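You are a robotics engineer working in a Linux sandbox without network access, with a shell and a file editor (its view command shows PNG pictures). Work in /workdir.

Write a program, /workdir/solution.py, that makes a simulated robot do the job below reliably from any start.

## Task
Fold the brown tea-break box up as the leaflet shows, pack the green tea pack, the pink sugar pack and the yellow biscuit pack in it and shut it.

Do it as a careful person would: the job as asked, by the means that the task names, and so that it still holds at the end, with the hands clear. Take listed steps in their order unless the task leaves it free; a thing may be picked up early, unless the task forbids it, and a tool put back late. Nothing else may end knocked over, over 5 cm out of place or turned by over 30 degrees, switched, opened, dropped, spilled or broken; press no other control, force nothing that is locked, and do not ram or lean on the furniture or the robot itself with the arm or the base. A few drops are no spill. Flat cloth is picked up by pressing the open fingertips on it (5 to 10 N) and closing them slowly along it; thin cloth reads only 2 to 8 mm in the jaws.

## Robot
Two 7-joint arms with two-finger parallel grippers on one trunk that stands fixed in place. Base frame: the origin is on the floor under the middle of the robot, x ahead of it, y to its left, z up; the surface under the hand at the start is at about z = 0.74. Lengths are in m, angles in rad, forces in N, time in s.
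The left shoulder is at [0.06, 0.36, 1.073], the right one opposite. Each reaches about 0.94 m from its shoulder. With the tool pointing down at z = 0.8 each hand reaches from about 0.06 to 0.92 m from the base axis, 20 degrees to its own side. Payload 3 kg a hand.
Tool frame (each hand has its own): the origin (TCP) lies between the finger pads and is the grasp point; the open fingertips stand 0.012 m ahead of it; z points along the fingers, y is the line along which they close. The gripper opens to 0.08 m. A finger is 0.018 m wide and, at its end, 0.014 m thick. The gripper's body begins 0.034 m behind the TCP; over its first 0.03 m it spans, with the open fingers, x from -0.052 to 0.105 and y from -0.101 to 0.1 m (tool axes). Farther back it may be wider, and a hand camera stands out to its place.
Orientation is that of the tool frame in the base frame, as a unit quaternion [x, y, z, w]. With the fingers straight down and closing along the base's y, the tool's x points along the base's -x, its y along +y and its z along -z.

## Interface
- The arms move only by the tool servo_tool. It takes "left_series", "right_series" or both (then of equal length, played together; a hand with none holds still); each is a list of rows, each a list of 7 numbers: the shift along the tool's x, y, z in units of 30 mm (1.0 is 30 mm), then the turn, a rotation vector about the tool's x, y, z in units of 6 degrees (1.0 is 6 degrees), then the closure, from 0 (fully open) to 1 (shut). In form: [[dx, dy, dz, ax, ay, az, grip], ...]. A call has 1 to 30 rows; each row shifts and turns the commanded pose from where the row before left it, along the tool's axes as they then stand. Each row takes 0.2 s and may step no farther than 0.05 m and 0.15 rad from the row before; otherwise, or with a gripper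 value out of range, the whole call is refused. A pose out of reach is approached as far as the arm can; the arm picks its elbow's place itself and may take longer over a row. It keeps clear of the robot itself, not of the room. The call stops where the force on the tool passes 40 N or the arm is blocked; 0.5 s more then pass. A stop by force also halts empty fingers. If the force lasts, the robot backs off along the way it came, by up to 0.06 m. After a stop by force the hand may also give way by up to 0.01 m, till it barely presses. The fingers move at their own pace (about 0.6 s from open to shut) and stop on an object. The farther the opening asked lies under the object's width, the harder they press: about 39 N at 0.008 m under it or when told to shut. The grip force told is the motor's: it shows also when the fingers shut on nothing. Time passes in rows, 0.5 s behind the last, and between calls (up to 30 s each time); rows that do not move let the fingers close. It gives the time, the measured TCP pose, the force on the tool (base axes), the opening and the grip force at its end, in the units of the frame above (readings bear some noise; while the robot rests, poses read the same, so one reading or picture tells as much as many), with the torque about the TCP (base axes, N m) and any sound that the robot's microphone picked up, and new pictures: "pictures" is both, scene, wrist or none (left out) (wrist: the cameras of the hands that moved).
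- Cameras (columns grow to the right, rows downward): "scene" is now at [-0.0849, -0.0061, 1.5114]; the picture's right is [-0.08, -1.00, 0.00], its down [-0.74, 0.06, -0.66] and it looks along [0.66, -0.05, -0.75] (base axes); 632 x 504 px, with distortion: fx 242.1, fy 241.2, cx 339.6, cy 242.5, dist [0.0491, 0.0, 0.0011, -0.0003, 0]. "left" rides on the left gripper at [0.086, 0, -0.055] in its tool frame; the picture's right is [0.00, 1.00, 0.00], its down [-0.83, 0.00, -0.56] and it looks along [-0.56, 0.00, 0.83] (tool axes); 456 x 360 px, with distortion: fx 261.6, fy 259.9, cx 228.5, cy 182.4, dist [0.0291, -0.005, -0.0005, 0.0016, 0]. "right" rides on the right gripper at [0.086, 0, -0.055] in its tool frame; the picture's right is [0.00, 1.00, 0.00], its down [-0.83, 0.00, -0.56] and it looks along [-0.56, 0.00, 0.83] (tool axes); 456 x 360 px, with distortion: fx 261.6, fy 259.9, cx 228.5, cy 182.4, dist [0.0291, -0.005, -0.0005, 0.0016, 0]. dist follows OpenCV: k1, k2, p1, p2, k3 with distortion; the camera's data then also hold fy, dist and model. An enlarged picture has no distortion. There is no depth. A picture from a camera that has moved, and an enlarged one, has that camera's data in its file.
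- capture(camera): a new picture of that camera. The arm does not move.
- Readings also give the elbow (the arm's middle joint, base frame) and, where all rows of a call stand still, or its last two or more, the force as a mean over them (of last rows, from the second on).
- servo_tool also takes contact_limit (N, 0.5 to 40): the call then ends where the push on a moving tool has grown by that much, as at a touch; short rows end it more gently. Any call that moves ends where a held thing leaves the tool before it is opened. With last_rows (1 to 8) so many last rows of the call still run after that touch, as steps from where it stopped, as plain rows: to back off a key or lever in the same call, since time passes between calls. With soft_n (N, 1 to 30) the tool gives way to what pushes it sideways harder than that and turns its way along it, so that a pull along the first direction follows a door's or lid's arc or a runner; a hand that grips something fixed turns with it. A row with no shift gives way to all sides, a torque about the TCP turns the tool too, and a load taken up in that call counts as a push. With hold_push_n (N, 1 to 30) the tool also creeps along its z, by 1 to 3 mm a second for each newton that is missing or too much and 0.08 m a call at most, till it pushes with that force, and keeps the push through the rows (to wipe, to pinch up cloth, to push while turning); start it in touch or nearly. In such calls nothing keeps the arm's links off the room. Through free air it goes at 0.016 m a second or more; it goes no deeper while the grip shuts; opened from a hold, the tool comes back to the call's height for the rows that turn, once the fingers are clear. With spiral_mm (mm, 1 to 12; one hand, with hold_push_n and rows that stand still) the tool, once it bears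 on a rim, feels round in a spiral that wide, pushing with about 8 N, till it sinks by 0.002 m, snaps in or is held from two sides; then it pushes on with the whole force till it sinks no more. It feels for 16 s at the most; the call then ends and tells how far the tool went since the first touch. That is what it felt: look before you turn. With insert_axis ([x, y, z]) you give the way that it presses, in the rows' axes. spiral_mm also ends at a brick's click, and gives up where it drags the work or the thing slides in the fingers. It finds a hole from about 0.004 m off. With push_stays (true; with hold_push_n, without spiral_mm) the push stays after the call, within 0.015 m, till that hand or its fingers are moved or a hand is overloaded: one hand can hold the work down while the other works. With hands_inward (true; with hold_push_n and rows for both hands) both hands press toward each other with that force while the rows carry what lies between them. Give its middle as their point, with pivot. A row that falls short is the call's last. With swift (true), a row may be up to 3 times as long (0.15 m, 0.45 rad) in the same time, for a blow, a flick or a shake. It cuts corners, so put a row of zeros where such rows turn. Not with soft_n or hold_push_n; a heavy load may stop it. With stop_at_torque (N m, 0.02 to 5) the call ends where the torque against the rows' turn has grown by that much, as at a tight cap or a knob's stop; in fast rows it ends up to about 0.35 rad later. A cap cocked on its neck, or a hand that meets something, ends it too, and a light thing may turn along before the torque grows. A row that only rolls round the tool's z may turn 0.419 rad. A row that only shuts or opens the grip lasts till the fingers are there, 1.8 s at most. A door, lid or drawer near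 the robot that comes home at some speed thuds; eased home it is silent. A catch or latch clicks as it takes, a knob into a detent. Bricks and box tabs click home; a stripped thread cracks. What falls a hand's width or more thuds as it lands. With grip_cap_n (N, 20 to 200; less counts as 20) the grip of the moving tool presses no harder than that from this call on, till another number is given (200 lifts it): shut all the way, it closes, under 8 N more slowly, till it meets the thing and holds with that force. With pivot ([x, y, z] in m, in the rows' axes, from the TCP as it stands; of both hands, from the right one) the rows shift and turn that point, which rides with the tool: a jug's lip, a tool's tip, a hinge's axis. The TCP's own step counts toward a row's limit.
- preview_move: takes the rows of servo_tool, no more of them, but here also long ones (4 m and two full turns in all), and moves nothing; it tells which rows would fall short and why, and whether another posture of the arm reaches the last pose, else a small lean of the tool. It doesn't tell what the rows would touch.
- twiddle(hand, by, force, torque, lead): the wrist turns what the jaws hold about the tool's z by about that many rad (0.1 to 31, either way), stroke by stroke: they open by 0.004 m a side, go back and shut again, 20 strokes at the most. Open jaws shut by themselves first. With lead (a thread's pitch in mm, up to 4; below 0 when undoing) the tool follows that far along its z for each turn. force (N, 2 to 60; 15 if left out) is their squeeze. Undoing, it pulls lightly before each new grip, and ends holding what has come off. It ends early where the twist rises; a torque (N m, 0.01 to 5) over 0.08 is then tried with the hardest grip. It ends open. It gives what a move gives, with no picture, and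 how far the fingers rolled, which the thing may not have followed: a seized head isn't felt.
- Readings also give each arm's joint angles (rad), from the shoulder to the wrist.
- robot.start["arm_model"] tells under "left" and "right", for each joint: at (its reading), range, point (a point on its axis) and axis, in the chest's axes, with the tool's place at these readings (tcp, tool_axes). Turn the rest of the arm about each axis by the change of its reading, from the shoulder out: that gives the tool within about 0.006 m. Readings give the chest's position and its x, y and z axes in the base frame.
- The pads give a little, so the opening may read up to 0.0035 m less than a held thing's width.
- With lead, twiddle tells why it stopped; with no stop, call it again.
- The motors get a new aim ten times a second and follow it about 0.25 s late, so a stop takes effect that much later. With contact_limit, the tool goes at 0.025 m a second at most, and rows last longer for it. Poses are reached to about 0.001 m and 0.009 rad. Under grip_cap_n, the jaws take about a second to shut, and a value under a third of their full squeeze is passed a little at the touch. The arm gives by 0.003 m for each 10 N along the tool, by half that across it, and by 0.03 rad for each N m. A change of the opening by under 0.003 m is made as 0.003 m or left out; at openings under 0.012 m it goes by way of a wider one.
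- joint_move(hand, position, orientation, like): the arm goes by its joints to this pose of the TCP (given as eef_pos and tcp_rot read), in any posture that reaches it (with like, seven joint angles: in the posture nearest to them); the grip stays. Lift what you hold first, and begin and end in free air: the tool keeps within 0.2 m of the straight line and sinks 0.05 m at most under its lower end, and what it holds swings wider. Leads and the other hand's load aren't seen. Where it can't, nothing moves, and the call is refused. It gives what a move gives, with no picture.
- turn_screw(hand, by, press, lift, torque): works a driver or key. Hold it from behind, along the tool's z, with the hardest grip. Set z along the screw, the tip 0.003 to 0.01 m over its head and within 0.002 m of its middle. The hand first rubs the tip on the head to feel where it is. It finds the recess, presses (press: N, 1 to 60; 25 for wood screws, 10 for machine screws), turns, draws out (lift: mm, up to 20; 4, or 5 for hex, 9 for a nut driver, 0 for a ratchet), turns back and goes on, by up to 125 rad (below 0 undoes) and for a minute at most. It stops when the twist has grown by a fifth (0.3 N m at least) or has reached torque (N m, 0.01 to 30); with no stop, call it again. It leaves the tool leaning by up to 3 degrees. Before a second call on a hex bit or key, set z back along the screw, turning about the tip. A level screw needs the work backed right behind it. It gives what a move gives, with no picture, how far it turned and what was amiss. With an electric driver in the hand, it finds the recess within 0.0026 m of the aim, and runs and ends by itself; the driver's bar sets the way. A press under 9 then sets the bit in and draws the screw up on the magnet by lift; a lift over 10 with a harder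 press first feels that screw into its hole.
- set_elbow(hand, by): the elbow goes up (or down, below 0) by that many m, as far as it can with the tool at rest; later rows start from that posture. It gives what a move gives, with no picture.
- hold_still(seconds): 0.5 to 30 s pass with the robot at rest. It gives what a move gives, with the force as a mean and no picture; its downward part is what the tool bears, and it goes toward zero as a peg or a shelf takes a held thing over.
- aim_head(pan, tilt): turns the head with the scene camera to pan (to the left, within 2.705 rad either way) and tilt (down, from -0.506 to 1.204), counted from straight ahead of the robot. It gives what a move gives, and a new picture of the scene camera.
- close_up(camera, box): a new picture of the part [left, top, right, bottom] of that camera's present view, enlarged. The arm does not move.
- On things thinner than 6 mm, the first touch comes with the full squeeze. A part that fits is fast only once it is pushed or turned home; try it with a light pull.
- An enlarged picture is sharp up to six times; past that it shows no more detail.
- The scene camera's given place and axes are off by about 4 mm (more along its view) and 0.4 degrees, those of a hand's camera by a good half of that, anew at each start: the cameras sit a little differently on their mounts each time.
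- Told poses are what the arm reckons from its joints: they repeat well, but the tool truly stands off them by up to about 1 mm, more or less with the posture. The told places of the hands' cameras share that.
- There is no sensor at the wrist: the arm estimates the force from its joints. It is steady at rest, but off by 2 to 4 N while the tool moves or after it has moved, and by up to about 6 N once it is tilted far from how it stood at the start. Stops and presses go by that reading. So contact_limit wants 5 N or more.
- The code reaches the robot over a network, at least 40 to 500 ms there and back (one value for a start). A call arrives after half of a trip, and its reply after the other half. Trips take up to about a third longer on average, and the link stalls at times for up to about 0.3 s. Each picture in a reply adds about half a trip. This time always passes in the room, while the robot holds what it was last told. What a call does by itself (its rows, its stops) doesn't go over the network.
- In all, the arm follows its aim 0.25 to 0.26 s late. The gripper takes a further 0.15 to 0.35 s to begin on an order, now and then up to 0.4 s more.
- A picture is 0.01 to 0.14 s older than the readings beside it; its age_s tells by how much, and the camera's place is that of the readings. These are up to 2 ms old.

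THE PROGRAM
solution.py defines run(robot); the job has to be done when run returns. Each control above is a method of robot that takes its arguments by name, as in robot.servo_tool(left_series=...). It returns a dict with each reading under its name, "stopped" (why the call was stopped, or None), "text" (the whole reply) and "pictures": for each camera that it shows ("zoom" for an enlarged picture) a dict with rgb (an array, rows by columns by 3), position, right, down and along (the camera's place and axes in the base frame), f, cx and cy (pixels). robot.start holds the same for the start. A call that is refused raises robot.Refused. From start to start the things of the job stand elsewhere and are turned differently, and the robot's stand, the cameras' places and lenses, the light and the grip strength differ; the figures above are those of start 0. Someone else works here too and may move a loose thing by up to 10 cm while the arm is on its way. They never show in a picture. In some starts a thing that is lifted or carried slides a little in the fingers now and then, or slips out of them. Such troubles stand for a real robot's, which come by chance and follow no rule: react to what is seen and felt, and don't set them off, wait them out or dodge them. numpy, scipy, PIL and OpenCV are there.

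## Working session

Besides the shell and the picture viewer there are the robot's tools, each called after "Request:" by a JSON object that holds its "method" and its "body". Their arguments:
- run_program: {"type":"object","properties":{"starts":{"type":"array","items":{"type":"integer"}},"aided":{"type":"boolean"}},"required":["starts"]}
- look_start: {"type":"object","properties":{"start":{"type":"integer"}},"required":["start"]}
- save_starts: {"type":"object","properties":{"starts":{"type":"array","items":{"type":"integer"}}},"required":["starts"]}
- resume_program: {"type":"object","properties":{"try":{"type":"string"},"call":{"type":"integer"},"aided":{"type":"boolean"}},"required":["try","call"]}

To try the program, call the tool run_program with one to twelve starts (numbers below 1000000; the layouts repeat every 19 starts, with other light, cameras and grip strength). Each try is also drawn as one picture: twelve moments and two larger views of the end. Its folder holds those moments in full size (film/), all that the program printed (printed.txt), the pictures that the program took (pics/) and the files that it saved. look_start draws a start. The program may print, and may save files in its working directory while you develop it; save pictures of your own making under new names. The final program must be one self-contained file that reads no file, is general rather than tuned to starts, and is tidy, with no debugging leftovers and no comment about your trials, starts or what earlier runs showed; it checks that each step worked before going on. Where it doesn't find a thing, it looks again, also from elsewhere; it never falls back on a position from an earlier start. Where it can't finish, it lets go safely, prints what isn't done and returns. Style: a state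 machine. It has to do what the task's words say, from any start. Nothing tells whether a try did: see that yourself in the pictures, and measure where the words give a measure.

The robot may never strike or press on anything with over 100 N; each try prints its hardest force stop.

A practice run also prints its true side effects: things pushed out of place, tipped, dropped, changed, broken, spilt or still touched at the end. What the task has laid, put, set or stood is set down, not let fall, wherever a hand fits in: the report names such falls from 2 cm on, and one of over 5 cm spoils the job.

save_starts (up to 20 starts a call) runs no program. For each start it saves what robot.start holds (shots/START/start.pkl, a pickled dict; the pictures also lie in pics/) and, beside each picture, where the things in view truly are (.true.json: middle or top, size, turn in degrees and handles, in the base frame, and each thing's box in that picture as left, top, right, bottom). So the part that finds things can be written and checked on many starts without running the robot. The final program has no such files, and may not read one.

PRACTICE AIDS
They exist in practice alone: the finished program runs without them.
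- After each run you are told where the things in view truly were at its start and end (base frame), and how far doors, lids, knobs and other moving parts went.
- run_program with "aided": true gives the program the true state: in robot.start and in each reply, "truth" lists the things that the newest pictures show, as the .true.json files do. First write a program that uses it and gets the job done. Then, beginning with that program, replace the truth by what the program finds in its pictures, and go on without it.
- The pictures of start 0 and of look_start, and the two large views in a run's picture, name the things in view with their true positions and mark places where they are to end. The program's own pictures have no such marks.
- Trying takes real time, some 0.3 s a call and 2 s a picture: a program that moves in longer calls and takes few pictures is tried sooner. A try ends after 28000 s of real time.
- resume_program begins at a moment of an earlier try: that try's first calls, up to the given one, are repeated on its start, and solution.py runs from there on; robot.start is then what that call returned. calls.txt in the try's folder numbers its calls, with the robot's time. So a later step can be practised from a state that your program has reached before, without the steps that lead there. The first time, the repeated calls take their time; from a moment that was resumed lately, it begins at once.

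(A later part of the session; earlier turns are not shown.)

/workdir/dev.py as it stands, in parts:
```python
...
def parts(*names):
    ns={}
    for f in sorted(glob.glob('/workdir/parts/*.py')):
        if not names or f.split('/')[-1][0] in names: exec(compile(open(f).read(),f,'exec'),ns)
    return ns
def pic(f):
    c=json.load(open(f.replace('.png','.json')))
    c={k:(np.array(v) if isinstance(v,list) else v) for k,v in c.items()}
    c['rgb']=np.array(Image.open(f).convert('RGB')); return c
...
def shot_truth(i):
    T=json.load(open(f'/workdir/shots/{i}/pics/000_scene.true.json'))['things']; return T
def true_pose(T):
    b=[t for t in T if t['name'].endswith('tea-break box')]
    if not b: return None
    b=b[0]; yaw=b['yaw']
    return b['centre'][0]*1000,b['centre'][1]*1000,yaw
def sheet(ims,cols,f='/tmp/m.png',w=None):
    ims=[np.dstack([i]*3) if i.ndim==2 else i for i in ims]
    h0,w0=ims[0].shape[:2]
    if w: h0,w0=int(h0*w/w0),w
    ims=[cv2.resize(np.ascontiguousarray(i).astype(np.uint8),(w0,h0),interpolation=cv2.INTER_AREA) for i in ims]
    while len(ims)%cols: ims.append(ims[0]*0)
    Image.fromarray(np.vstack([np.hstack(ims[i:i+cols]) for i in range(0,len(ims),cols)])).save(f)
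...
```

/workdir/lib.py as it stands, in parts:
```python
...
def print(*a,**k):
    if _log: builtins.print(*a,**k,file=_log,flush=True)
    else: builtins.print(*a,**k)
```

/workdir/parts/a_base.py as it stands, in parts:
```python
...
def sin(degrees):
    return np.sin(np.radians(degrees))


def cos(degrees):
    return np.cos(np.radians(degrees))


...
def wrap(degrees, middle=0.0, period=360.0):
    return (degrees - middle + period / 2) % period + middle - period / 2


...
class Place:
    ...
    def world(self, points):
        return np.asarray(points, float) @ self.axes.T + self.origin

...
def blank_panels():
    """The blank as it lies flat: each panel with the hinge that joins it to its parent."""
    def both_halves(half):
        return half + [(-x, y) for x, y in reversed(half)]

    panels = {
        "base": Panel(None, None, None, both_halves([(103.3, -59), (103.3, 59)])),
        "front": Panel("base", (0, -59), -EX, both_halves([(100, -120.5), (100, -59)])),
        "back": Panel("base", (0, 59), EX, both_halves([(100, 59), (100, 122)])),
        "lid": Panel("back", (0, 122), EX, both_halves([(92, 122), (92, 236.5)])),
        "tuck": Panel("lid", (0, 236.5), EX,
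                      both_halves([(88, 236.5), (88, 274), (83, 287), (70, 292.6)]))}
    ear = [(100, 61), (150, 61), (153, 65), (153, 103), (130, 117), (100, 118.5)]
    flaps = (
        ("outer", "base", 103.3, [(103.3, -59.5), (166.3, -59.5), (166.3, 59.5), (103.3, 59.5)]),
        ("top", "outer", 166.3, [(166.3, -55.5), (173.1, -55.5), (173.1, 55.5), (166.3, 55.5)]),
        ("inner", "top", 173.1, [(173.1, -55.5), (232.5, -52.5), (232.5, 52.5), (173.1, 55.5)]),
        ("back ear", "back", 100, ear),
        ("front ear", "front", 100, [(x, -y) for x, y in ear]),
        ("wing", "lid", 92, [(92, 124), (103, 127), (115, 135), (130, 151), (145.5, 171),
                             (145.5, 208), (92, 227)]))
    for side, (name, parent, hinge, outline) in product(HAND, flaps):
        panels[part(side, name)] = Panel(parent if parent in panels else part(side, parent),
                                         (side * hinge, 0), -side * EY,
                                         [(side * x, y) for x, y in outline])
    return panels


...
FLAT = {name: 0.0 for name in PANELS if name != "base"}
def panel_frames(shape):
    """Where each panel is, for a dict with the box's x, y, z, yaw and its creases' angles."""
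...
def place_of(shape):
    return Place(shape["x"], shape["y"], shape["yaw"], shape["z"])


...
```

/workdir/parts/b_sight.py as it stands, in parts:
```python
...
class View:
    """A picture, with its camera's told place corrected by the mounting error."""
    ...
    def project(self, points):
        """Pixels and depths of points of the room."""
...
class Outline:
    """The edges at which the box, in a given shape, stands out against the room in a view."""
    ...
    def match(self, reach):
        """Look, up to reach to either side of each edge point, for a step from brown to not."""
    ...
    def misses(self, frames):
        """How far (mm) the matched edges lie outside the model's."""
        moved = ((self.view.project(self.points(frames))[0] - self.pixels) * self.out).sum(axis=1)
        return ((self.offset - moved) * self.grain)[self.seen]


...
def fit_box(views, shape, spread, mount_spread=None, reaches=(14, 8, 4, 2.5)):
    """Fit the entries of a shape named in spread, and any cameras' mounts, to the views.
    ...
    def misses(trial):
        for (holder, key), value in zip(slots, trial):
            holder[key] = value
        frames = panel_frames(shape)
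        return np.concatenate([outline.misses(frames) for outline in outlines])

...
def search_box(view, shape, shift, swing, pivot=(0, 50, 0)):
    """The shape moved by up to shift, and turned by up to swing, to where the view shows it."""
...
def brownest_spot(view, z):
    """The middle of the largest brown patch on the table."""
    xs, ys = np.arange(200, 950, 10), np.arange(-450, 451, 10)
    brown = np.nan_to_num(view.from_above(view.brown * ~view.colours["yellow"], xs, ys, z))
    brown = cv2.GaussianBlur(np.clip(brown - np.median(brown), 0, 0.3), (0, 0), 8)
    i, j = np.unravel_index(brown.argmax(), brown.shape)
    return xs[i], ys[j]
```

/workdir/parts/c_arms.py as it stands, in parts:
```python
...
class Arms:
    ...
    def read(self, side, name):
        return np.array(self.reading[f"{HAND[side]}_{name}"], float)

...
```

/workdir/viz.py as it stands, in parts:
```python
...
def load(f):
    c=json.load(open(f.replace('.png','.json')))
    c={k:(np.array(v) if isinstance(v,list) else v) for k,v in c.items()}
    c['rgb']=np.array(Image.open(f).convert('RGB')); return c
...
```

Request:
{"method": "run_program", "body": {"starts": [2,8,17]}}

```text
start 2: the program ran to its end; ended at 22 s after 14 calls; force stops 0; side effects: none; picture: runs/068_start2/film.png
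truly, at the start (base frame, m): brown tea-break box middle [0.526, -0.035, 0.741], turned 116.0 degrees; green tea pack middle [0.789, 0.237, 0.749], turned 81.0 degrees; brown tea-break box inside top [0.522, -0.037, 0.743], turned 116.0 degrees; pink sugar pack middle [0.643, -0.342, 0.748], turned 58.0 degrees; yellow biscuit pack middle [0.472, -0.311, 0.749], turned 63.0 degrees; brown tea-break box right front ear middle [0.551, 0.117, 0.741], turned to -0.0 degrees (shut 90.0, open 0.0); brown tea-break box front wall middle [0.607, 0.004, 0.741], turned to 0.0 degrees (shut 90.0, open 0.0); brown tea-break box left lid wing middle [0.414, -0.217, 0.741], turned to 0.0 degrees (shut 90.0, open 0.0); brown tea-break box left back ear middle [0.5, -0.187, 0.741], turned to 0.0 degrees (shut 90.0, open 0.0); brown tea-break box right outer wall middle [0.467, 0.087, 0.741], turned to -0.0 degrees (shut 90.0, open 0.0); brown tea-break box right wall top middle [0.451, 0.118, 0.741], turned to 0.0 degrees (shut 90.0, open 0.0); brown tea-break box left inner wall middle [0.615, -0.219, 0.741], turned to 0.0 degrees (shut 90.0, open 0.0); brown tea-break box right inner wall middle [0.437, 0.149, 0.741], turned to 0.0 degrees (shut 90.0, open 0.0); brown tea-break box left front ear middle [0.661, -0.11, 0.741], turned to -0.0 degrees (shut 90.0, open 0.0); brown tea-break box left wall top middle [0.6, -0.188, 0.741], turned to 0.0 degrees (shut 90.0, open 0.0); brown tea-break box left outer wall middle [0.584, -0.156, 0.741], turned to -0.0 degrees (shut 90.0, open 0.0)
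truly, at the end (base frame, m): brown tea-break box middle [0.526, -0.035, 0.741], turned 116.0 degrees; green tea pack middle [0.789, 0.237, 0.749], turned 81.0 degrees; brown tea-break box inside top [0.522, -0.037, 0.743], turned 116.0 degrees; pink sugar pack middle [0.643, -0.342, 0.748], turned 58.0 degrees; yellow biscuit pack middle [0.472, -0.311, 0.749], turned 63.0 degrees; thumb nut middle [0.575, 0.42, 0.747], turned -90.0 degrees; thumb nut middle [0.575, 0.5, 0.747], turned -90.0 degrees; cup sign middle [0.666, 0.415, 0.795], turned -90.0 degrees; brown tea-break box left lid wing middle [0.414, -0.217, 0.741], turned to 0.0 degrees (shut 90.0, open 0.0); brown tea-break box left back ear middle [0.5, -0.187, 0.741], turned to 0.0 degrees (shut 90.0, open 0.0); strainer middle [0.665, 0.515, 0.752], turned -90.0 degrees; brown tea-break box left inner wall middle [0.615, -0.219, 0.741], turned to 0.0 degrees (shut 90.0, open 0.0); brown tea-break box right inner wall middle [0.437, 0.149, 0.741], turned to 0.0 degrees (shut 90.0, open 0.0); brown tea-break box left wall top middle [0.6, -0.188, 0.741], turned to 0.0 degrees (shut 90.0, open 0.0); brown tea-break box left outer wall middle [0.584, -0.156, 0.741], turned to -0.0 degrees (shut 90.0, open 0.0); brown tea-break box right wall top middle [0.451, 0.118, 0.741], turned to 0.0 degrees (shut 90.0, open 0.0)
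truly, parts that move: brown tea-break box right front ear turns from 90 (shut) to 0 (open) degrees: -0 at the start, -0 to -0 on the way, -0 at the end; brown tea-break box front wall turns from 90 (shut) to 0 (open) degrees: 0 at the start, 0 to 0 on the way, 0 at the end; brown tea-break box left lid wing turns from 90 (shut) to 0 (open) degrees: 0 at the start, 0 to 0 on the way, 0 at the end; brown tea-break box left back ear turns from 90 (shut) to 0 (open) degrees: 0 at the start, 0 to 0 on the way, 0 at the end; brown tea-break box right outer wall turns from 90 (shut) to 0 (open) degrees: -0 at the start, -0 to -0 on the way, -0 at the end; brown tea-break box right wall top turns from 90 (shut) to 0 (open) degrees: 0 at the start, 0 to 0 on the way, 0 at the end; brown tea-break box left inner wall turns from 90 (shut) to 0 (open) degrees: 0 at the start, 0 to 0 on the way, 0 at the end; brown tea-break box right inner wall turns from 90 (shut) to 0 (open) degrees: 0 at the start, 0 to 0 on the way, 0 at the end
0 [[0.3, -0.0, 0.3, 2.6, 0.0, 0.6, 0.6, np.float64(0.3171)], [0.1, -0.2, 0.2, 2.8, 0.1, 0.6, 0.2, np.float64(-0.342)]]
85 [[0.3, 0.1, 0.3, 2.5, -0.0, 0.6, -0.9, np.float64(0.312)], [0.2, -0.1, 0.1, 2.6, 0.0, 0.6, -1.2, np.float64(-0.343)]]
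170 [[0.2, 0.2, 0.3, 2.3, -0.1, 0.7, -2.4, np.float64(0.3131)], [0.2, 0.0, 0.0, 2.5, -0.0, 0.6, -2.7, np.float64(-0.338)]]

start 8: the program ran to its end; ended at 20 s after 14 calls; force stops 0; side effects: none; picture: runs/068_start8/film.png
truly, at the start (base frame, m): brown tea-break box middle [0.397, -0.17, 0.741], turned -88.0 degrees; green tea pack middle [0.555, 0.179, 0.749], turned -20.0 degrees; brown tea-break box inside top [0.401, -0.17, 0.743], turned -88.0 degrees; pink sugar pack middle [0.61, -0.404, 0.748], turned -106.0 degrees; yellow biscuit pack middle [0.432, -0.49, 0.749], turned -113.0 degrees; brown tea-break box left lid wing middle [0.572, -0.048, 0.741], turned to 0.0 degrees (shut 90.0, open 0.0); brown tea-break box left back ear middle [0.481, -0.04, 0.741], turned to 0.0 degrees (shut 90.0, open 0.0); brown tea-break box left wall top middle [0.39, 0.0, 0.741], turned to 0.0 degrees (shut 90.0, open 0.0); brown tea-break box left inner wall middle [0.389, 0.034, 0.741], turned to 0.0 degrees (shut 90.0, open 0.0); brown tea-break box left outer wall middle [0.391, -0.035, 0.741], turned to -0.0 degrees (shut 90.0, open 0.0); brown tea-break box lid middle [0.576, -0.163, 0.741], turned to -0.0 degrees (shut 90.0, open 0.0); brown tea-break box back wall middle [0.487, -0.166, 0.741], turned to -0.0 degrees (shut 90.0, open 0.0); brown tea-break box tuck flap middle [0.661, -0.16, 0.741], turned to -0.0 degrees (shut 90.0, open 0.0); brown tea-break box right inner wall middle [0.404, -0.374, 0.741], turned to 0.0 degrees (shut 90.0, open 0.0); brown tea-break box right wall top middle [0.403, -0.34, 0.741], turned to 0.0 degrees (shut 90.0, open 0.0); brown tea-break box right outer wall middle [0.402, -0.305, 0.741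], turned to -0.0 degrees (shut 90.0, open 0.0)
truly, at the end (base frame, m): brown tea-break box middle [0.397, -0.17, 0.741], turned -88.0 degrees; green tea pack middle [0.555, 0.179, 0.749], turned -20.0 degrees; brown tea-break box inside top [0.401, -0.17, 0.743], turned -88.0 degrees; pink sugar pack middle [0.61, -0.404, 0.748], turned -106.0 degrees; yellow biscuit pack middle [0.432, -0.49, 0.749], turned -113.0 degrees; brown tea-break box right inner wall middle [0.404, -0.374, 0.741], turned to 0.0 degrees (shut 90.0, open 0.0); thumb nut middle [0.525, 0.42, 0.747], turned -90.0 degrees; cup sign middle [0.616, 0.415, 0.795], turned -90.0 degrees; brown tea-break box right wall top middle [0.403, -0.34, 0.741], turned to 0.0 degrees (shut 90.0, open 0.0); brown tea-break box right outer wall middle [0.402, -0.305, 0.741], turned to -0.0 degrees (shut 90.0, open 0.0); thumb nut middle [0.525, 0.5, 0.747], turned -90.0 degrees; brown tea-break box right back ear middle [0.491, -0.292, 0.741], turned to 0.0 degrees (shut 90.0, open 0.0); brown tea-break box right front ear middle [0.312, -0.299, 0.741], turned to -0.0 degrees (shut 90.0, open 0.0); brown tea-break box right lid wing middle [0.581, -0.278, 0.741], turned to 0.0 degrees (shut 90.0, open 0.0); strainer middle [0.615, 0.515, 0.752], turned -90.0 degrees; drain funnel middle [0.715, 0.415, 0.778], turned -90.0 degrees
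truly, parts that move: brown tea-break box left lid wing turns from 90 (shut) to 0 (open) degrees: 0 at the start, 0 to 0 on the way, 0 at the end; brown tea-break box left back ear turns from 90 (shut) to 0 (open) degrees: 0 at the start, 0 to 0 on the way, 0 at the end; brown tea-break box left wall top turns from 90 (shut) to 0 (open) degrees: 0 at the start, 0 to 0 on the way, 0 at the end; brown tea-break box left inner wall turns from 90 (shut) to 0 (open) degrees: 0 at the start, 0 to 0 on the way, 0 at the end; brown tea-break box left outer wall turns from 90 (shut) to 0 (open) degrees: -0 at the start, -0 to -0 on the way, -0 at the end; brown tea-break box lid turns from 90 (shut) to 0 (open) degrees: -0 at the start, -0 to -0 on the way, -0 at the end; brown tea-break box back wall turns from 90 (shut) to 0 (open) degrees: -0 at the start, -0 to -0 on the way, -0 at the end; brown tea-break box tuck flap turns from 90 (shut) to 0 (open) degrees: -0 at the start, -0 to -0 on the way, -0 at the end
0 [[0.5, 0.1, 0.3, 2.4, -0.0, 0.6, 0.8, np.float64(0.2859)], [-0.1, -0.3, 0.1, 2.9, 0.1, 0.6, -0.0, np.float64(-0.3511)]]
85 [[0.4, 0.2, 0.4, 2.3, -0.1, 0.7, -0.7, np.float64(0.2841)], [0.1, -0.2, -0.1, 2.8, -0.0, 0.6, -1.4, np.float64(-0.3659)]]
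170 [[0.2, 0.3, 0.4, 2.2, -0.2, 0.7, -2.2, np.float64(0.288)], [0.3, -0.1, -0.2, 2.6, -0.0, 0.6, -2.9, np.float64(-0.364)]]

start 17: the program ran to its end; ended at 21 s after 14 calls; force stops 0; side effects: none; picture: runs/068_start17/film.png
truly, at the start (base frame, m): brown tea-break box middle [0.382, 0.026, 0.741], turned -92.0 degrees; green tea pack middle [0.502, 0.293, 0.749], turned -153.0 degrees; brown tea-break box inside top [0.386, 0.026, 0.743], turned -92.0 degrees; pink sugar pack middle [0.486, -0.276, 0.748], turned -145.0 degrees; yellow biscuit pack middle [0.618, -0.251, 0.749], turned -9.0 degrees; brown tea-break box left lid wing middle [0.566, 0.135, 0.741], turned to 0.0 degrees (shut 90.0, open 0.0); brown tea-break box left back ear middle [0.475, 0.149, 0.741], turned to 0.0 degrees (shut 90.0, open 0.0); brown tea-break box right lid wing middle [0.558, -0.096, 0.741], turned to 0.0 degrees (shut 90.0, open 0.0); brown tea-break box right back ear middle [0.467, -0.103, 0.741], turned to 0.0 degrees (shut 90.0, open 0.0); brown tea-break box lid middle [0.561, 0.02, 0.741], turned to -0.0 degrees (shut 90.0, open 0.0); box leaflet middle [0.817, -0.066, 0.873], turned -91.0 degrees; brown tea-break box tuck flap middle [0.646, 0.017, 0.741], turned to -0.0 degrees (shut 90.0, open 0.0); brown tea-break box left wall top middle [0.388, 0.196, 0.741], turned to 0.0 degrees (shut 90.0, open 0.0); brown tea-break box left outer wall middle [0.386, 0.161, 0.741], turned to -0.0 degrees (shut 90.0, open 0.0); brown tea-break box left inner wall middle [0.389, 0.23, 0.741], turned to 0.0 degrees (shut 90.0, open 0.0); brown tea-break box back wall middle [0.472, 0.023, 0.741], turned to -0.0 degrees (shut 90.0, open 0.0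)
truly, at the end (base frame, m): brown tea-break box middle [0.382, 0.026, 0.741], turned -92.0 degrees; green tea pack middle [0.502, 0.293, 0.749], turned -153.0 degrees; brown tea-break box inside top [0.386, 0.026, 0.743], turned -92.0 degrees; pink sugar pack middle [0.486, -0.276, 0.748], turned -145.0 degrees; yellow biscuit pack middle [0.618, -0.251, 0.749], turned -9.0 degrees; cup sign middle [0.566, 0.515, 0.795], turned -90.0 degrees; thumb nut middle [0.475, 0.52, 0.747], turned -90.0 degrees; brown tea-break box left inner wall middle [0.389, 0.23, 0.741], turned to 0.0 degrees (shut 90.0, open 0.0); thumb nut middle [0.475, 0.6, 0.747], turned -90.0 degrees; drain funnel middle [0.665, 0.515, 0.778], turned -90.0 degrees; brown tea-break box left wall top middle [0.388, 0.196, 0.741], turned to 0.0 degrees (shut 90.0, open 0.0); brown tea-break box right inner wall middle [0.375, -0.178, 0.741], turned to 0.0 degrees (shut 90.0, open 0.0); strainer middle [0.565, 0.615, 0.752], turned -90.0 degrees; brown tea-break box left outer wall middle [0.386, 0.161, 0.741], turned to -0.0 degrees (shut 90.0, open 0.0); brown tea-break box left back ear middle [0.475, 0.149, 0.741], turned to 0.0 degrees (shut 90.0, open 0.0); brown tea-break box right wall top middle [0.376, -0.144, 0.741], turned to 0.0 degrees (shut 90.0, open 0.0)
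truly, parts that move: brown tea-break box left lid wing turns from 90 (shut) to 0 (open) degrees: 0 at the start, 0 to 0 on the way, 0 at the end; brown tea-break box left back ear turns from 90 (shut) to 0 (open) degrees: 0 at the start, 0 to 0 on the way, 0 at the end; brown tea-break box right lid wing turns from 90 (shut) to 0 (open) degrees: 0 at the start, 0 to 0 on the way, 0 at the end; brown tea-break box right back ear turns from 90 (shut) to 0 (open) degrees: 0 at the start, 0 to 0 on the way, 0 at the end; brown tea-break box lid turns from 90 (shut) to 0 (open) degrees: -0 at the start, -0 to -0 on the way, -0 at the end; brown tea-break box tuck flap turns from 90 (shut) to 0 (open) degrees: -0 at the start, -0 to -0 on the way, -0 at the end; brown tea-break box left wall top turns from 90 (shut) to 0 (open) degrees: 0 at the start, 0 to 0 on the way, 0 at the end; brown tea-break box left outer wall turns from 90 (shut) to 0 (open) degrees: -0 at the start, -0 to -0 on the way, -0 at the end
0 [[0.3, -0.2, 0.2, 2.8, 0.1, 0.6, 0.4, np.float64(0.3441)], [0.3, -0.1, 0.3, 2.7, 0.1, 0.6, 0.5, np.float64(-0.328)]]
85 [[0.4, -0.1, -0.0, 2.7, -0.0, 0.6, -1.1, np.float64(0.3429)], [0.3, -0.0, 0.2, 2.6, 0.0, 0.6, -1.0, np.float64(-0.3251)]]
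170 [[0.4, -0.0, -0.1, 2.6, -0.0, 0.6, -2.6, np.float64(0.3339)], [0.3, 0.0, 0.2, 2.5, -0.0, 0.6, -2.5, np.float64(-0.3191)]]
```

```bash
cd /workdir; ls runs/068_start2/pics; cat > t.py <<'EOF'
from dev import *
import glob
fs=sorted(glob.glob('runs/068_start2/pics/*.png'))
fs=[f for f in fs if '/000' not in f]
sheet([pic(f)['rgb'] for f in fs],3,w=500)
print([pic(f)['rgb'].shape for f in fs])
EOF
python3 t.py
```

```text
000_left.json
000_left.png
000_right.json
000_right.png
000_scene.json
000_scene.png
002_zoom.json
002_zoom.png
003_zoom.json
003_zoom.png
006_left.json
006_left.png
007_right.json
007_right.png
009_left.json
009_left.png
010_right.json
010_right.png
013_left.json
013_left.png
014_right.json
014_right.png
017_zoom.json
017_zoom.png
[(504, 632, 3), (504, 632, 3), (360, 456, 3), (360, 456, 3), (360, 456, 3), (360, 456, 3), (360, 456, 3), (360, 456, 3), (504, 632, 3)]
```

View /tmp/m.png

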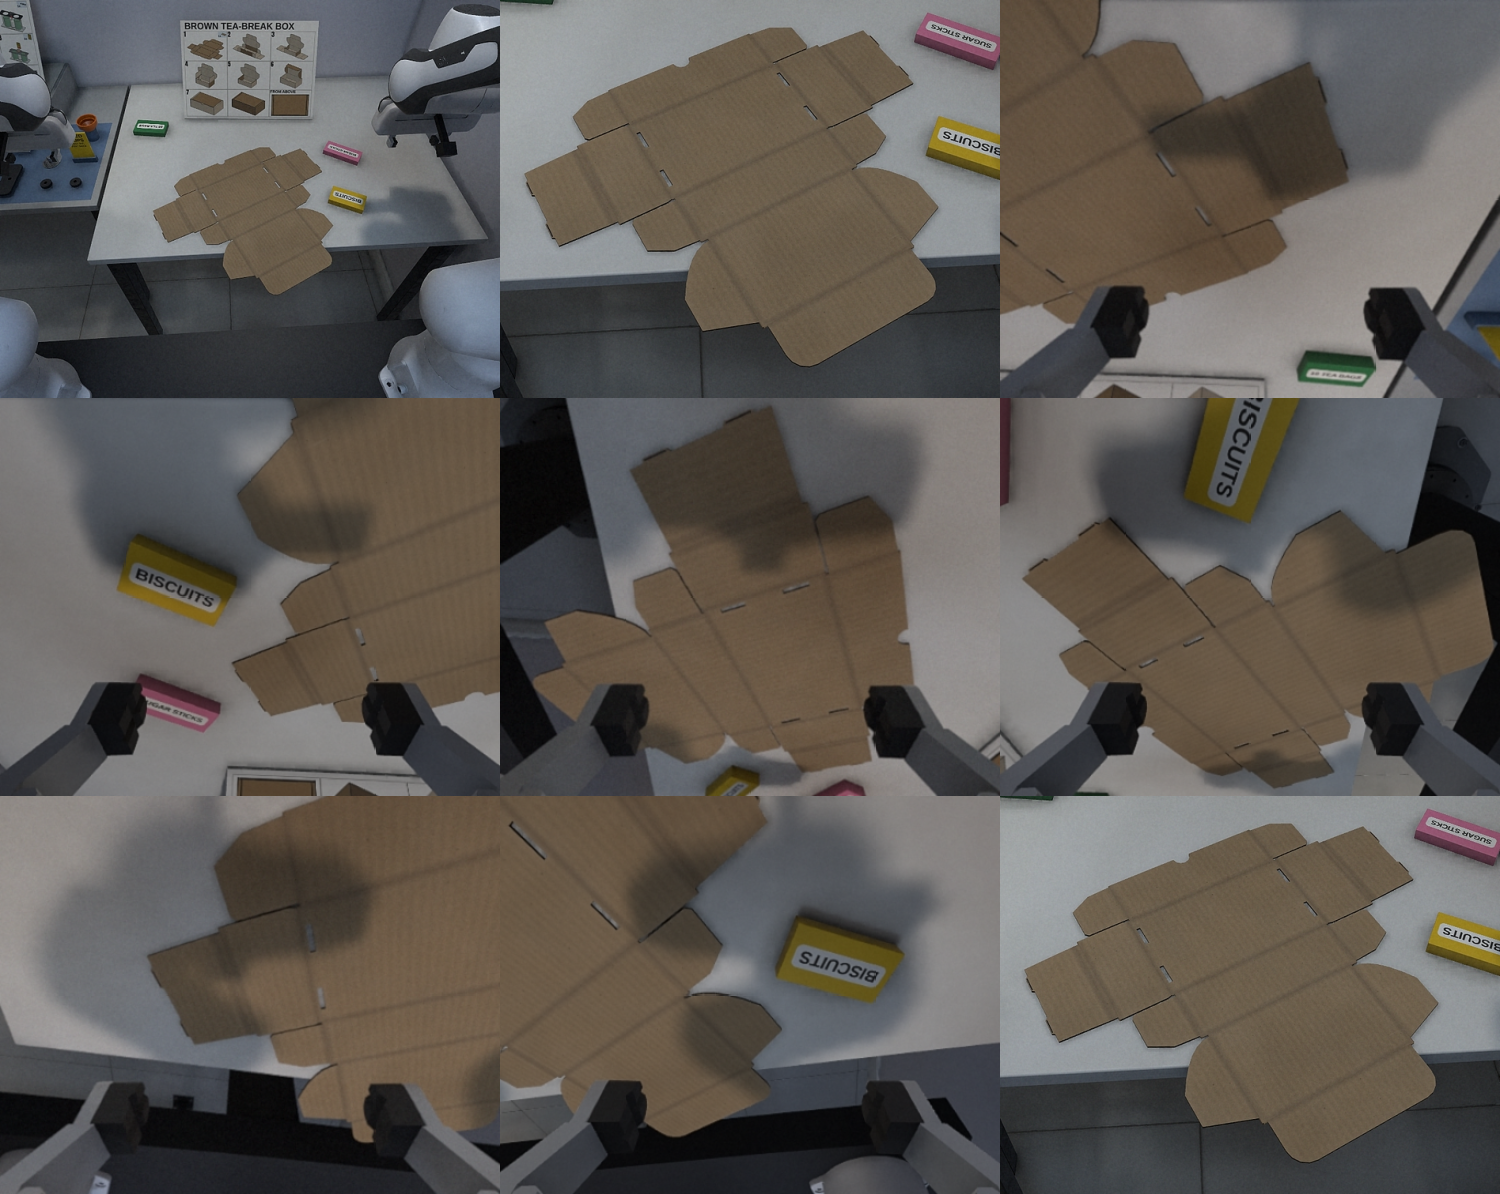

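```bash
cd /workdir; cat > t.py <<'EOF'
from dev import *
import glob,time
ns=parts('a','b'); globals().update(ns)
res={}
for d,i in (('068_start2',2),('068_start8',8),('068_start17',17)):
    t0=time.time()
    fs=[f for f in sorted(glob.glob(f'runs/{d}/pics/*.png')) if '/000' not in f]
    mounts={c:np.zeros(6) for c in ('scene','left','right')}
    vs=[View({'zoom':'scene'}.get(f[-9:-4].strip('_'),f.split('_')[-1][:-4]),pic(f),mounts) for f in fs]
    v=vs[0]; x,y=brownest_spot(v,740)
    sh=search_box(v,dict(FLAT,x=x-50,y=y,z=740,yaw=-90),70,180)
    sh=fit_box([v],sh,dict(x=20,y=20,yaw=8)).shape
    ms={'scene':[4,4,5,.4,.4,.4],'left':[2.2]*3+[.22]*3,'right':[2.2]*3+[.22]*3}
    tx,ty,tyaw=true_pose(shot_truth(i))
    for sp in (dict(x=20,y=20,yaw=3,z=10),dict(x=20,y=20,yaw=3)):
        for m in mounts.values(): m[:]=0
        f=fit_box(vs[1:],sh,sp,ms,reaches=(20,14,8,4,2.5,2.5))
        print(i,np.array([f.shape['x']-tx,f.shape['y']-ty,wrap(f.shape['yaw']-tyaw),f.shape['z']-740]),sum(f.support.values()),np.round(list(f.doubt.values()),2).tolist(),*mounts.values(),round(time.time()-t0,1))
    fr=panel_frames(f.shape)
    for v in vs[1:]:
        o=Outline(v,f.shape); o.match(3.5); m=o.misses(fr)
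        for p,mm in zip(o.rim[o.seen],m): res.setdefault((round(abs(p[0]),1),round(p[1],1)),[]).append((mm,v.camera=='scene',p[2]))
pickle.dump(res,open('/tmp/res.pkl','wb'))
im=np.full((900,1100,3),255,np.uint8)
for (x,y),l in res.items():
    m=np.median([a[0] for a in l]); p=(int(x*3.5)+60,int(640-y*2.1))
    cv2.putText(im,f'{m:.1f}',p,0,0.33,(200,0,0) if m>0.4 else (0,0,220) if m<-0.4 else (0,130,0),1,cv2.LINE_AA) if (abs(x*10+y*10)%3<5) else 0
Image.fromarray(im).save('/tmp/m.png')
al=np.array([a for l in res.values() for a in l])
for sc in (0,1):
    for z in (0,3): print(sc,z,np.median(al[(al[:,1]==sc)&(al[:,2]==z),0]).round(2),np.percentile(np.abs(al[(al[:,1]==sc)&(al[:,2]==z),0]),68).round(2))
EOF
python3 t.py
```

```text
2 [-0.9 -0.5 -0.5  2.6] [7500. 9752.] [0.12, 0.17, 0.04, 1.48] [-0.9  0.   4.   0.2 -0.2  0.5] [-1.5 -0.5 -2.1 -0.5 -0.1  0.1] [ 0.4 -0.6  0.5 -0.4 -0.3  0.2] 1.3
2 [-1.  -0.4 -0.5  0. ] [7468. 9748.] [0.12, 0.17, 0.04] [-0.9  1.5  5.9  0.2 -0.2  0.5] [-1.6 -1.8 -0.1 -0.5 -0.1  0.1] [ 0.4 -2.   2.6 -0.4 -0.3  0.2] 1.9
8 [-0.3  0.9  0.3  3.5] [7764. 9736.] [0.1, 0.12, 0.03, 1.48] [ 1.   2.5  5.4  0.6 -0.4 -0.3] [ 0.8  0.7 -2.8 -0.5 -0.  -0. ] [ 0.5  0.1  1.9 -0.3 -0.2  0.1] 1.3
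8 [-0.3  0.9  0.3  0. ] [7796. 9740.] [0.1, 0.12, 0.03] [ 1.3  4.3  8.   0.6 -0.4 -0.3] [ 0.8 -1.1 -0.1 -0.5 -0.  -0. ] [ 0.5 -1.7  4.6 -0.3 -0.2  0.1] 1.9
17 [-0.3  0.  -0.1  5.3] [7764. 9748.] [0.11, 0.13, 0.03, 1.48] [-0.3  3.2  3.5  0.3  0.3  0.2] [-2.3  2.7  1.1 -0.4  0.1  0.3] [ 3.7  0.4 -0.  -0.2 -0.2  0.2] 1.2
17 [-0.3  0.  -0.1  0. ] [7824. 9748.] [0.11, 0.13, 0.03] [-0.4  5.3  8.   0.3  0.3  0.2] [-2.2  0.   5.2 -0.3  0.1  0.3] [ 3.6 -2.4  4.1 -0.2 -0.2  0.2] 1.9
0 0 0.26 0.93
0 3 0.1 1.01
1 0 0.07 0.52
1 3 0.04 0.56
```

View /tmp/m.png

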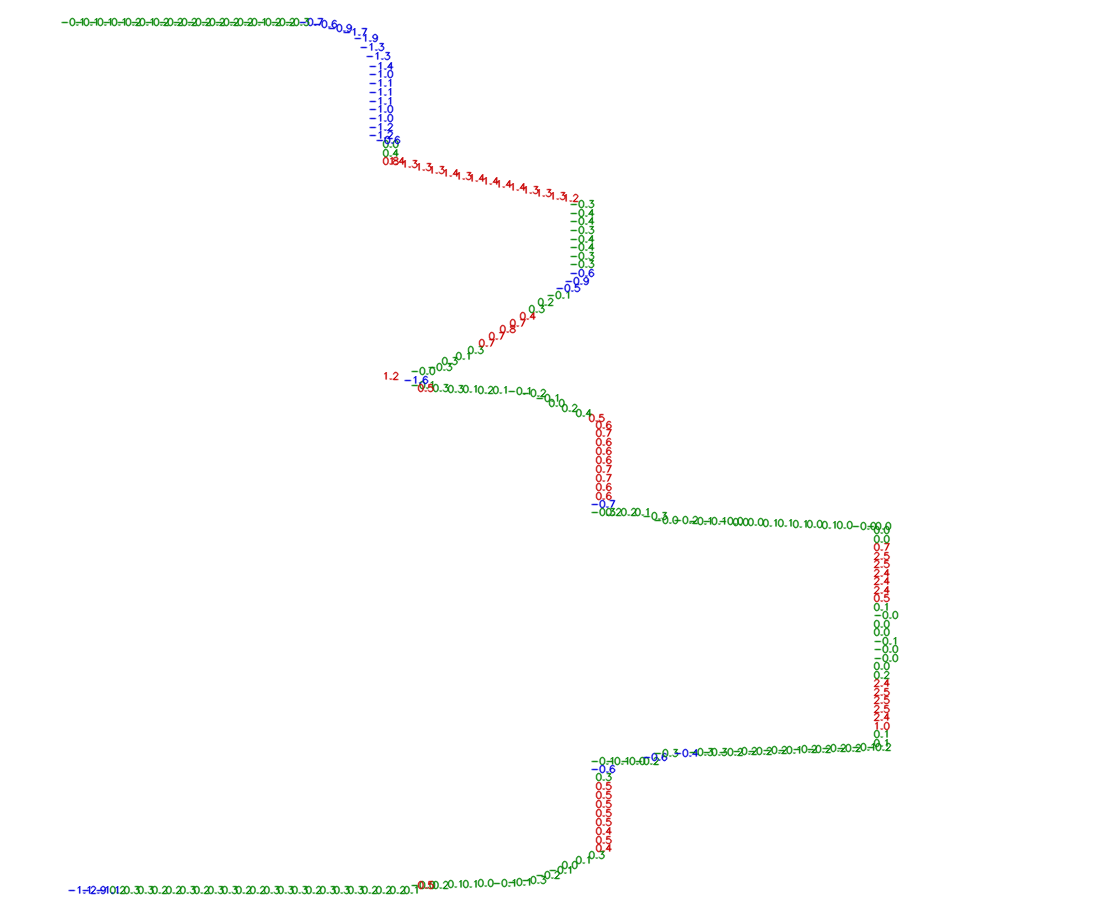

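```bash
cd /workdir; python3 - <<'EOF'
import re
s=open('parts/a_base.py').read()
s=s.replace("both_halves([(88, 236.5), (88, 274), (83, 287), (70, 292.6)]))}","both_halves([(87, 236.5), (87, 274), (81.5, 286), (70, 292.5)]))}")
s=s.replace("ear = [(100, 61), (150, 61), (153, 65), (153, 103), (130, 117), (100, 118.5)]","ear = [(100, 61), (150, 61), (153.5, 65), (153.5, 103), (130, 117), (100, 118.7)]")
s=s.replace("""[(92, 124), (103, 127), (115, 135), (130, 151), (145.5, 171),
                             (145.5, 208), (92, 227)]""","""[(92, 124), (103, 127), (115, 134.5), (130, 150.5), (145.2, 172),
                             (145.2, 209.5), (92, 228.4)]""")
s=s.replace("[(173.1, -55.5), (232.5, -52.5), (232.5, 52.5), (173.1, 55.5)]),","[(173.1, -55.5), (232.5, -52.5), (235, -41), (235, 41),\n                                 (232.5, 52.5), (173.1, 55.5)]),")
open('parts/a_base.py','w').write(s)
import json,numpy as np
T=json.load(open('shots/1/pics/000_scene.true.json'))['things']
for t in T[:9]: print({k:v for k,v in t.items() if k not in('box',)})
print(json.load(open('runs/068_start2/pics/006_left.json')))
EOF
```

```text
{'name': 'brown tea-break box', 'centre': [0.456, 0.022, 0.741], 'size': [0.206, 0.118, 0.003], 'yaw': -88.0, 'tilt': 0, 'foot_top_z': [0.74, 0.743]}
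{'name': 'green tea pack', 'centre': [0.764, 0.262, 0.749], 'size': [0.1, 0.056, 0.018], 'yaw': 165.0, 'tilt': 0, 'foot_top_z': [0.74, 0.758]}
{'name': 'brown tea-break box inside', 'top': [0.46, 0.022, 0.743], 'size': [0.162, 0.091], 'yaw': -88.0}
{'name': 'pink sugar pack', 'centre': [0.527, -0.311, 0.748], 'size': [0.105, 0.045, 0.017], 'yaw': -104.0, 'tilt': 0, 'foot_top_z': [0.74, 0.757]}
{'name': 'yellow biscuit pack', 'centre': [0.62, -0.225, 0.749], 'size': [0.09, 0.05, 0.018], 'yaw': 92.0, 'tilt': 0, 'foot_top_z': [0.74, 0.758]}
{'name': 'brown tea-break box right lid wing', 'centre': [0.639, -0.088, 0.741], 'handles': [[0.652, -0.111, 0.741]], 'moves': 'turns', 'axis': [-1.0, -0.03, 0.0], 'pivot': [0.636, -0.065, 0.741], 'now': 0.0, 'shut_open': [90.0, 0.0]}
{'name': 'brown tea-break box right inner wall', 'centre': [0.462, -0.182, 0.741], 'handles': [[0.463, -0.206, 0.741]], 'moves': 'turns', 'axis': [-1.0, -0.03, 0.0], 'pivot': [0.461, -0.151, 0.741], 'now': 0.0, 'shut_open': [90.0, 0.0]}
{'name': 'brown tea-break box right back ear', 'centre': [0.549, -0.102, 0.741], 'handles': [[0.546, -0.123, 0.741]], 'moves': 'turns', 'axis': [-1.0, -0.03, 0.0], 'pivot': [0.55, -0.076, 0.741], 'now': 0.0, 'shut_open': [90.0, 0.0]}
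{'name': 'brown tea-break box left back ear', 'centre': [0.541, 0.15, 0.741], 'handles': [[0.537, 0.171, 0.741]], 'moves': 'turns', 'axis': [1.0, 0.03, 0.0], 'pivot': [0.544, 0.124, 0.741], 'now': 0.0, 'shut_open': [90.0, 0.0]}
{'position': [0.3441, 0.1143, 0.9635], 'right': [-0.0013, 1.0, 0.0008], 'down': [0.8274, 0.0006, 0.5616], 'along': [0.5616, 0.0013, -0.8274], 'f': 261.6, 'cx': 228.5, 'cy': 182.4, 'fy': 259.9, 'dist': [0.0291, -0.005, -0.0005, 0.0016, 0], 'model': 'radial', 'age_s': 0.132}
```

```bash
cd /workdir; cat >> dev.py <<'EOF'
PIV={'lid wing':(92,177),'inner wall':(173.1,0),'outer wall':(103.3,0),'wall top':(166.3,0),'back ear':(100,90.5),'front ear':(100,-90.5)}
def fine_pose(T):
    """x,y,yaw of the flat blank from all hinge pivots"""
    x,y,yaw=true_pose(T); A=[(0,0)];Bp=[(x,y)]
    for t in T:
        n=t['name'][20:]
        for k,p in PIV.items():
            if n.endswith(k) and 'pivot' in t and 'ear' not in k and 'wing' not in k: A.append((p[0]*(1 if n[0]=='r' else -1),p[1])); Bp.append(np.array(t['pivot'][:2])*1000)
    A=np.array(A,float);Bp=np.array(Bp); a=A-A.mean(0); b=Bp-Bp.mean(0)
    th=np.arctan2((a[:,0]*b[:,1]-a[:,1]*b[:,0]).sum(),(a*b).sum()); R=np.array([[np.cos(th),-np.sin(th)],[np.sin(th),np.cos(th)]])
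    return (*(Bp.mean(0)-R@A.mean(0)),np.degrees(th))
def load_views(ns,d,mounts):
    fs=[f for f in sorted(glob.glob(f'/workdir/runs/{d}/pics/*.png')) if '/000' not in f]
    return [ns['View']({'zoom':'scene'}.get(k:=f.split('_')[-1][:-4],k),pic(f),mounts) for f in fs]
EOF
cat > t.py <<'EOF'
from dev import *
import glob,time
from scipy.optimize import least_squares
ns=parts('a','b'); globals().update(ns)
np.set_printoptions(precision=2)
for d,i in (('068_start2',2),('068_start8',8),('068_start17',17)):
    mounts={c:np.zeros(6) for c in ('scene','left','right')}
    vs=load_views(ns,d,mounts)[1:]
    tx,ty,tyaw=fine_pose(shot_truth(i))
    sh=dict(FLAT,x=tx,y=ty,z=740,yaw=tyaw)
    ms={'scene':[4,4,5,.4,.4,.4],'left':[2.2]*3+[.22]*3,'right':[2.2]*3+[.22]*3}
    f=fit_box(vs,sh,dict(x=20,y=20,yaw=3),ms,reaches=(20,14,8,4,2.5,2.5))
    os_=[Outline(v,f.shape) for v in vs]
    for o in os_:
        o.match(3.5)
        if o.view.camera!='scene': o.seen&=o.pixels[:,1]<245
        o.seen&=~((np.abs(o.rim[:,0])>231)&(np.abs(o.rim[:,1])<22))
    f0=[(v.picture['f'],v.picture.get('fy',v.picture['f'])) for v in vs]
    C=list(mounts)
    def res(p,free):
        s=dict(sh,x=p[0],y=p[1],yaw=p[2]); 
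        for k,c in enumerate(C): mounts[c][:]=p[3+6*k:9+6*k]
        for v,(a,b) in zip(vs,f0):
            k=1+p[21+C.index(v.camera)]/100*free[0]; v.picture['f']=a*k; v.picture['fy']=b*k
        fr=panel_frames(s)
        r=[(o.misses(fr)/o.grain[o.seen]-p[24+(o.view.camera=='scene')]*free[1]) for o in os_]
        return np.concatenate(r+[p[3:21]/np.concatenate(list(ms.values()))*0.3,p[21:]*0.01])
    p0=np.r_[f.shape['x'],f.shape['y'],f.shape['yaw'],np.concatenate(list(mounts.values())),0,0,0,0,0]
    for free in ((0,0),(0,1),(1,1)):
        r=least_squares(res,p0,args=(free,),loss='soft_l1',f_scale=0.3); p=r.x
        print(i,free,p[:3]-(tx,ty,tyaw),p[3:9],p[9:15],p[15:21],p[21:],round(r.cost,1),np.percentile(np.abs(r.fun),68).round(2))
EOF
python3 t.py
```

```text
2 (0, 0) [-0.51 -0.26 -0.23] [-1.72  3.09  6.55  0.26 -0.21  0.45] [-1.53 -0.69 -0.07 -0.23 -0.09 -0.08] [ 1.34 -1.17  2.39 -0.22 -0.55  0.2 ] [0. 0. 0. 0. 0.] 150.4 0.46
2 (0, 1) [-0.43 -0.   -0.22] [-2.03  3.15  6.12  0.27 -0.21  0.44] [-3.11 -0.97 -2.16 -0.34  0.2   0.24] [ 2.16 -2.73  1.64 -0.45 -0.68  0.11] [-0.    0.   -0.    0.85  0.1 ] 118.5 0.47
2 (1, 1) [-0.43 -0.03 -0.23] [-2.2   3.02  4.16  0.26 -0.19  0.44] [-3.07 -1.16 -3.32 -0.39  0.19  0.24] [ 2.17 -3.05  0.33 -0.53 -0.68  0.13] [0.24 0.51 0.52 0.82 0.08] 118.0 0.47
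8 (0, 0) [0.09 0.9  0.06] [ 4.08  2.57  7.1   0.48 -0.57 -0.29] [-0.78 -0.44 -0.71 -0.34  0.27  0.13] [ 1.   -2.34  4.72 -0.37 -0.36  0.12] [0. 0. 0. 0. 0.] 107.9 0.45
8 (0, 1) [0.03 0.83 0.07] [ 4.18  2.59  6.99  0.48 -0.57 -0.29] [-0.57 -0.39 -1.   -0.32  0.23  0.09] [ 0.46 -2.04  4.4  -0.29 -0.26  0.19] [ 0.    0.   -0.    0.2   0.02] 105.2 0.46
8 (1, 1) [0.02 0.85 0.06] [ 2.54  1.35 28.77  0.4  -0.49 -0.3 ] [-0.56 -0.31 -0.79 -0.3   0.23  0.1 ] [ 0.44 -2.31  3.28 -0.36 -0.26  0.21] [-2.43 -0.09  0.49  0.2   0.05] 91.8 0.42
17 (0, 0) [-0.24  0.36 -0.29] [-2.    4.17  7.24  0.19  0.35  0.28] [-1.92  0.63  4.88 -0.22  0.07  0.42] [ 4.86 -2.62  3.58 -0.26 -0.44  0.21] [0. 0. 0. 0. 0.] 105.4 0.38
17 (0, 1) [-0.42  0.46 -0.3 ] [-2.15  4.27  7.43  0.19  0.35  0.29] [-0.92  1.26  4.12 -0.07 -0.1   0.29] [ 4.17 -2.36  2.86 -0.19 -0.31  0.3 ] [ 0.   -0.    0.    0.5  -0.05] 89.8 0.38
17 (1, 1) [-0.41  0.44 -0.29] [-0.96  0.78 26.15 -0.05  0.29  0.28] [-0.88  1.12  3.69 -0.1  -0.1   0.28] [ 4.25 -2.02  3.79 -0.11 -0.34  0.29] [-2.2   0.19 -0.42  0.5  -0.06] 86.1 0.36
```

```bash
cd /workdir; cat > t.py <<'EOF'
from dev import *
ns=parts('a','b'); globals().update(ns)
np.set_printoptions(precision=2)
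import matplotlib
EOF
python3 t.py 2>&1 | tail -1; cat > t.py <<'EOF'
from dev import *
ns=parts('a','b'); globals().update(ns)
np.set_printoptions(precision=2)
ims=[]
for d,i in (('068_start2',2),('068_start8',8),('068_start17',17)):
    mounts={c:np.zeros(6) for c in ('scene','left','right')}
    vs=load_views(ns,d,mounts)[1:]
    tx,ty,tyaw=fine_pose(shot_truth(i))
    sh=dict(FLAT,x=tx,y=ty,z=740,yaw=tyaw)
    ms={'scene':[4,4,5,.4,.4,.4],'left':[2.2]*3+[.22]*3,'right':[2.2]*3+[.22]*3}
    f=fit_box(vs,sh,dict(x=20,y=20,yaw=3),ms,reaches=(20,14,8,4,2.5,2.5))
    B=place_of(f.shape); v=vs[-1]
    X=np.arange(-250,250.1,0.25); Y=np.arange(-140,310.1,0.25)
    G=np.stack([*np.meshgrid(X,Y),np.full((len(Y),len(X)),3.0)],-1)
    L=v.read(v.light,v.project(B.world(G))[0]); ims.append(L)
    def dip(prof,ax,c,w=9):
        m=np.abs(ax-c)<w; p=prof[m]; a=ax[m]; base=np.interp(a,[a[0],a[-1]],[p[:4].mean(),p[-4:].mean()]); dd=np.maximum(base-p-0.4*(base-p).max(),0); return round(float((dd*a).sum()/dd.sum()),1)
    px=L[np.abs(Y)<14].mean(0); py=L[:,np.abs(X)<70].mean(1); pe=L[np.abs(Y-90)<15].mean(0); pw=L[np.abs(Y-180)<25].mean(0)
    print([dip(px,X,c,12) for c in (-169.7,-103.3,103.3,169.7)],[dip(py,Y,c) for c in (-59,59,122,236.5)],[dip(pe,X,c) for c in (-100,100)],[dip(pw,X,c) for c in (-92,92)])
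L=np.nanmean(ims,0); L=np.clip((L-np.nanmedian(L))*300+128,0,255)[::-1]
sheet([np.nan_to_num(L)],1,w=1100)
EOF
python3 t.py
```

```text
ModuleNotFoundError: No module named 'matplotlib'
[-169.1, -102.4, 102.5, 168.2] [-57.9, 59.4, 121.7, 235.7] [-98.8, 98.6] [-90.6, 91.4]
[-169.5, -102.6, 102.5, 168.4] [-58.3, 59.0, 121.2, 235.5] [-99.3, 99.0] [-90.8, 91.1]
[-169.5, -102.5, 102.6, 168.4] [-58.7, 58.6, 121.0, 235.4] [-99.1, 98.9] [-90.9, 91.4]/workdir/t.py:20: RuntimeWarning: Mean of empty slice
  L=np.nanmean(ims,0); L=np.clip((L-np.nanmedian(L))*300+128,0,255)[::-1]
```

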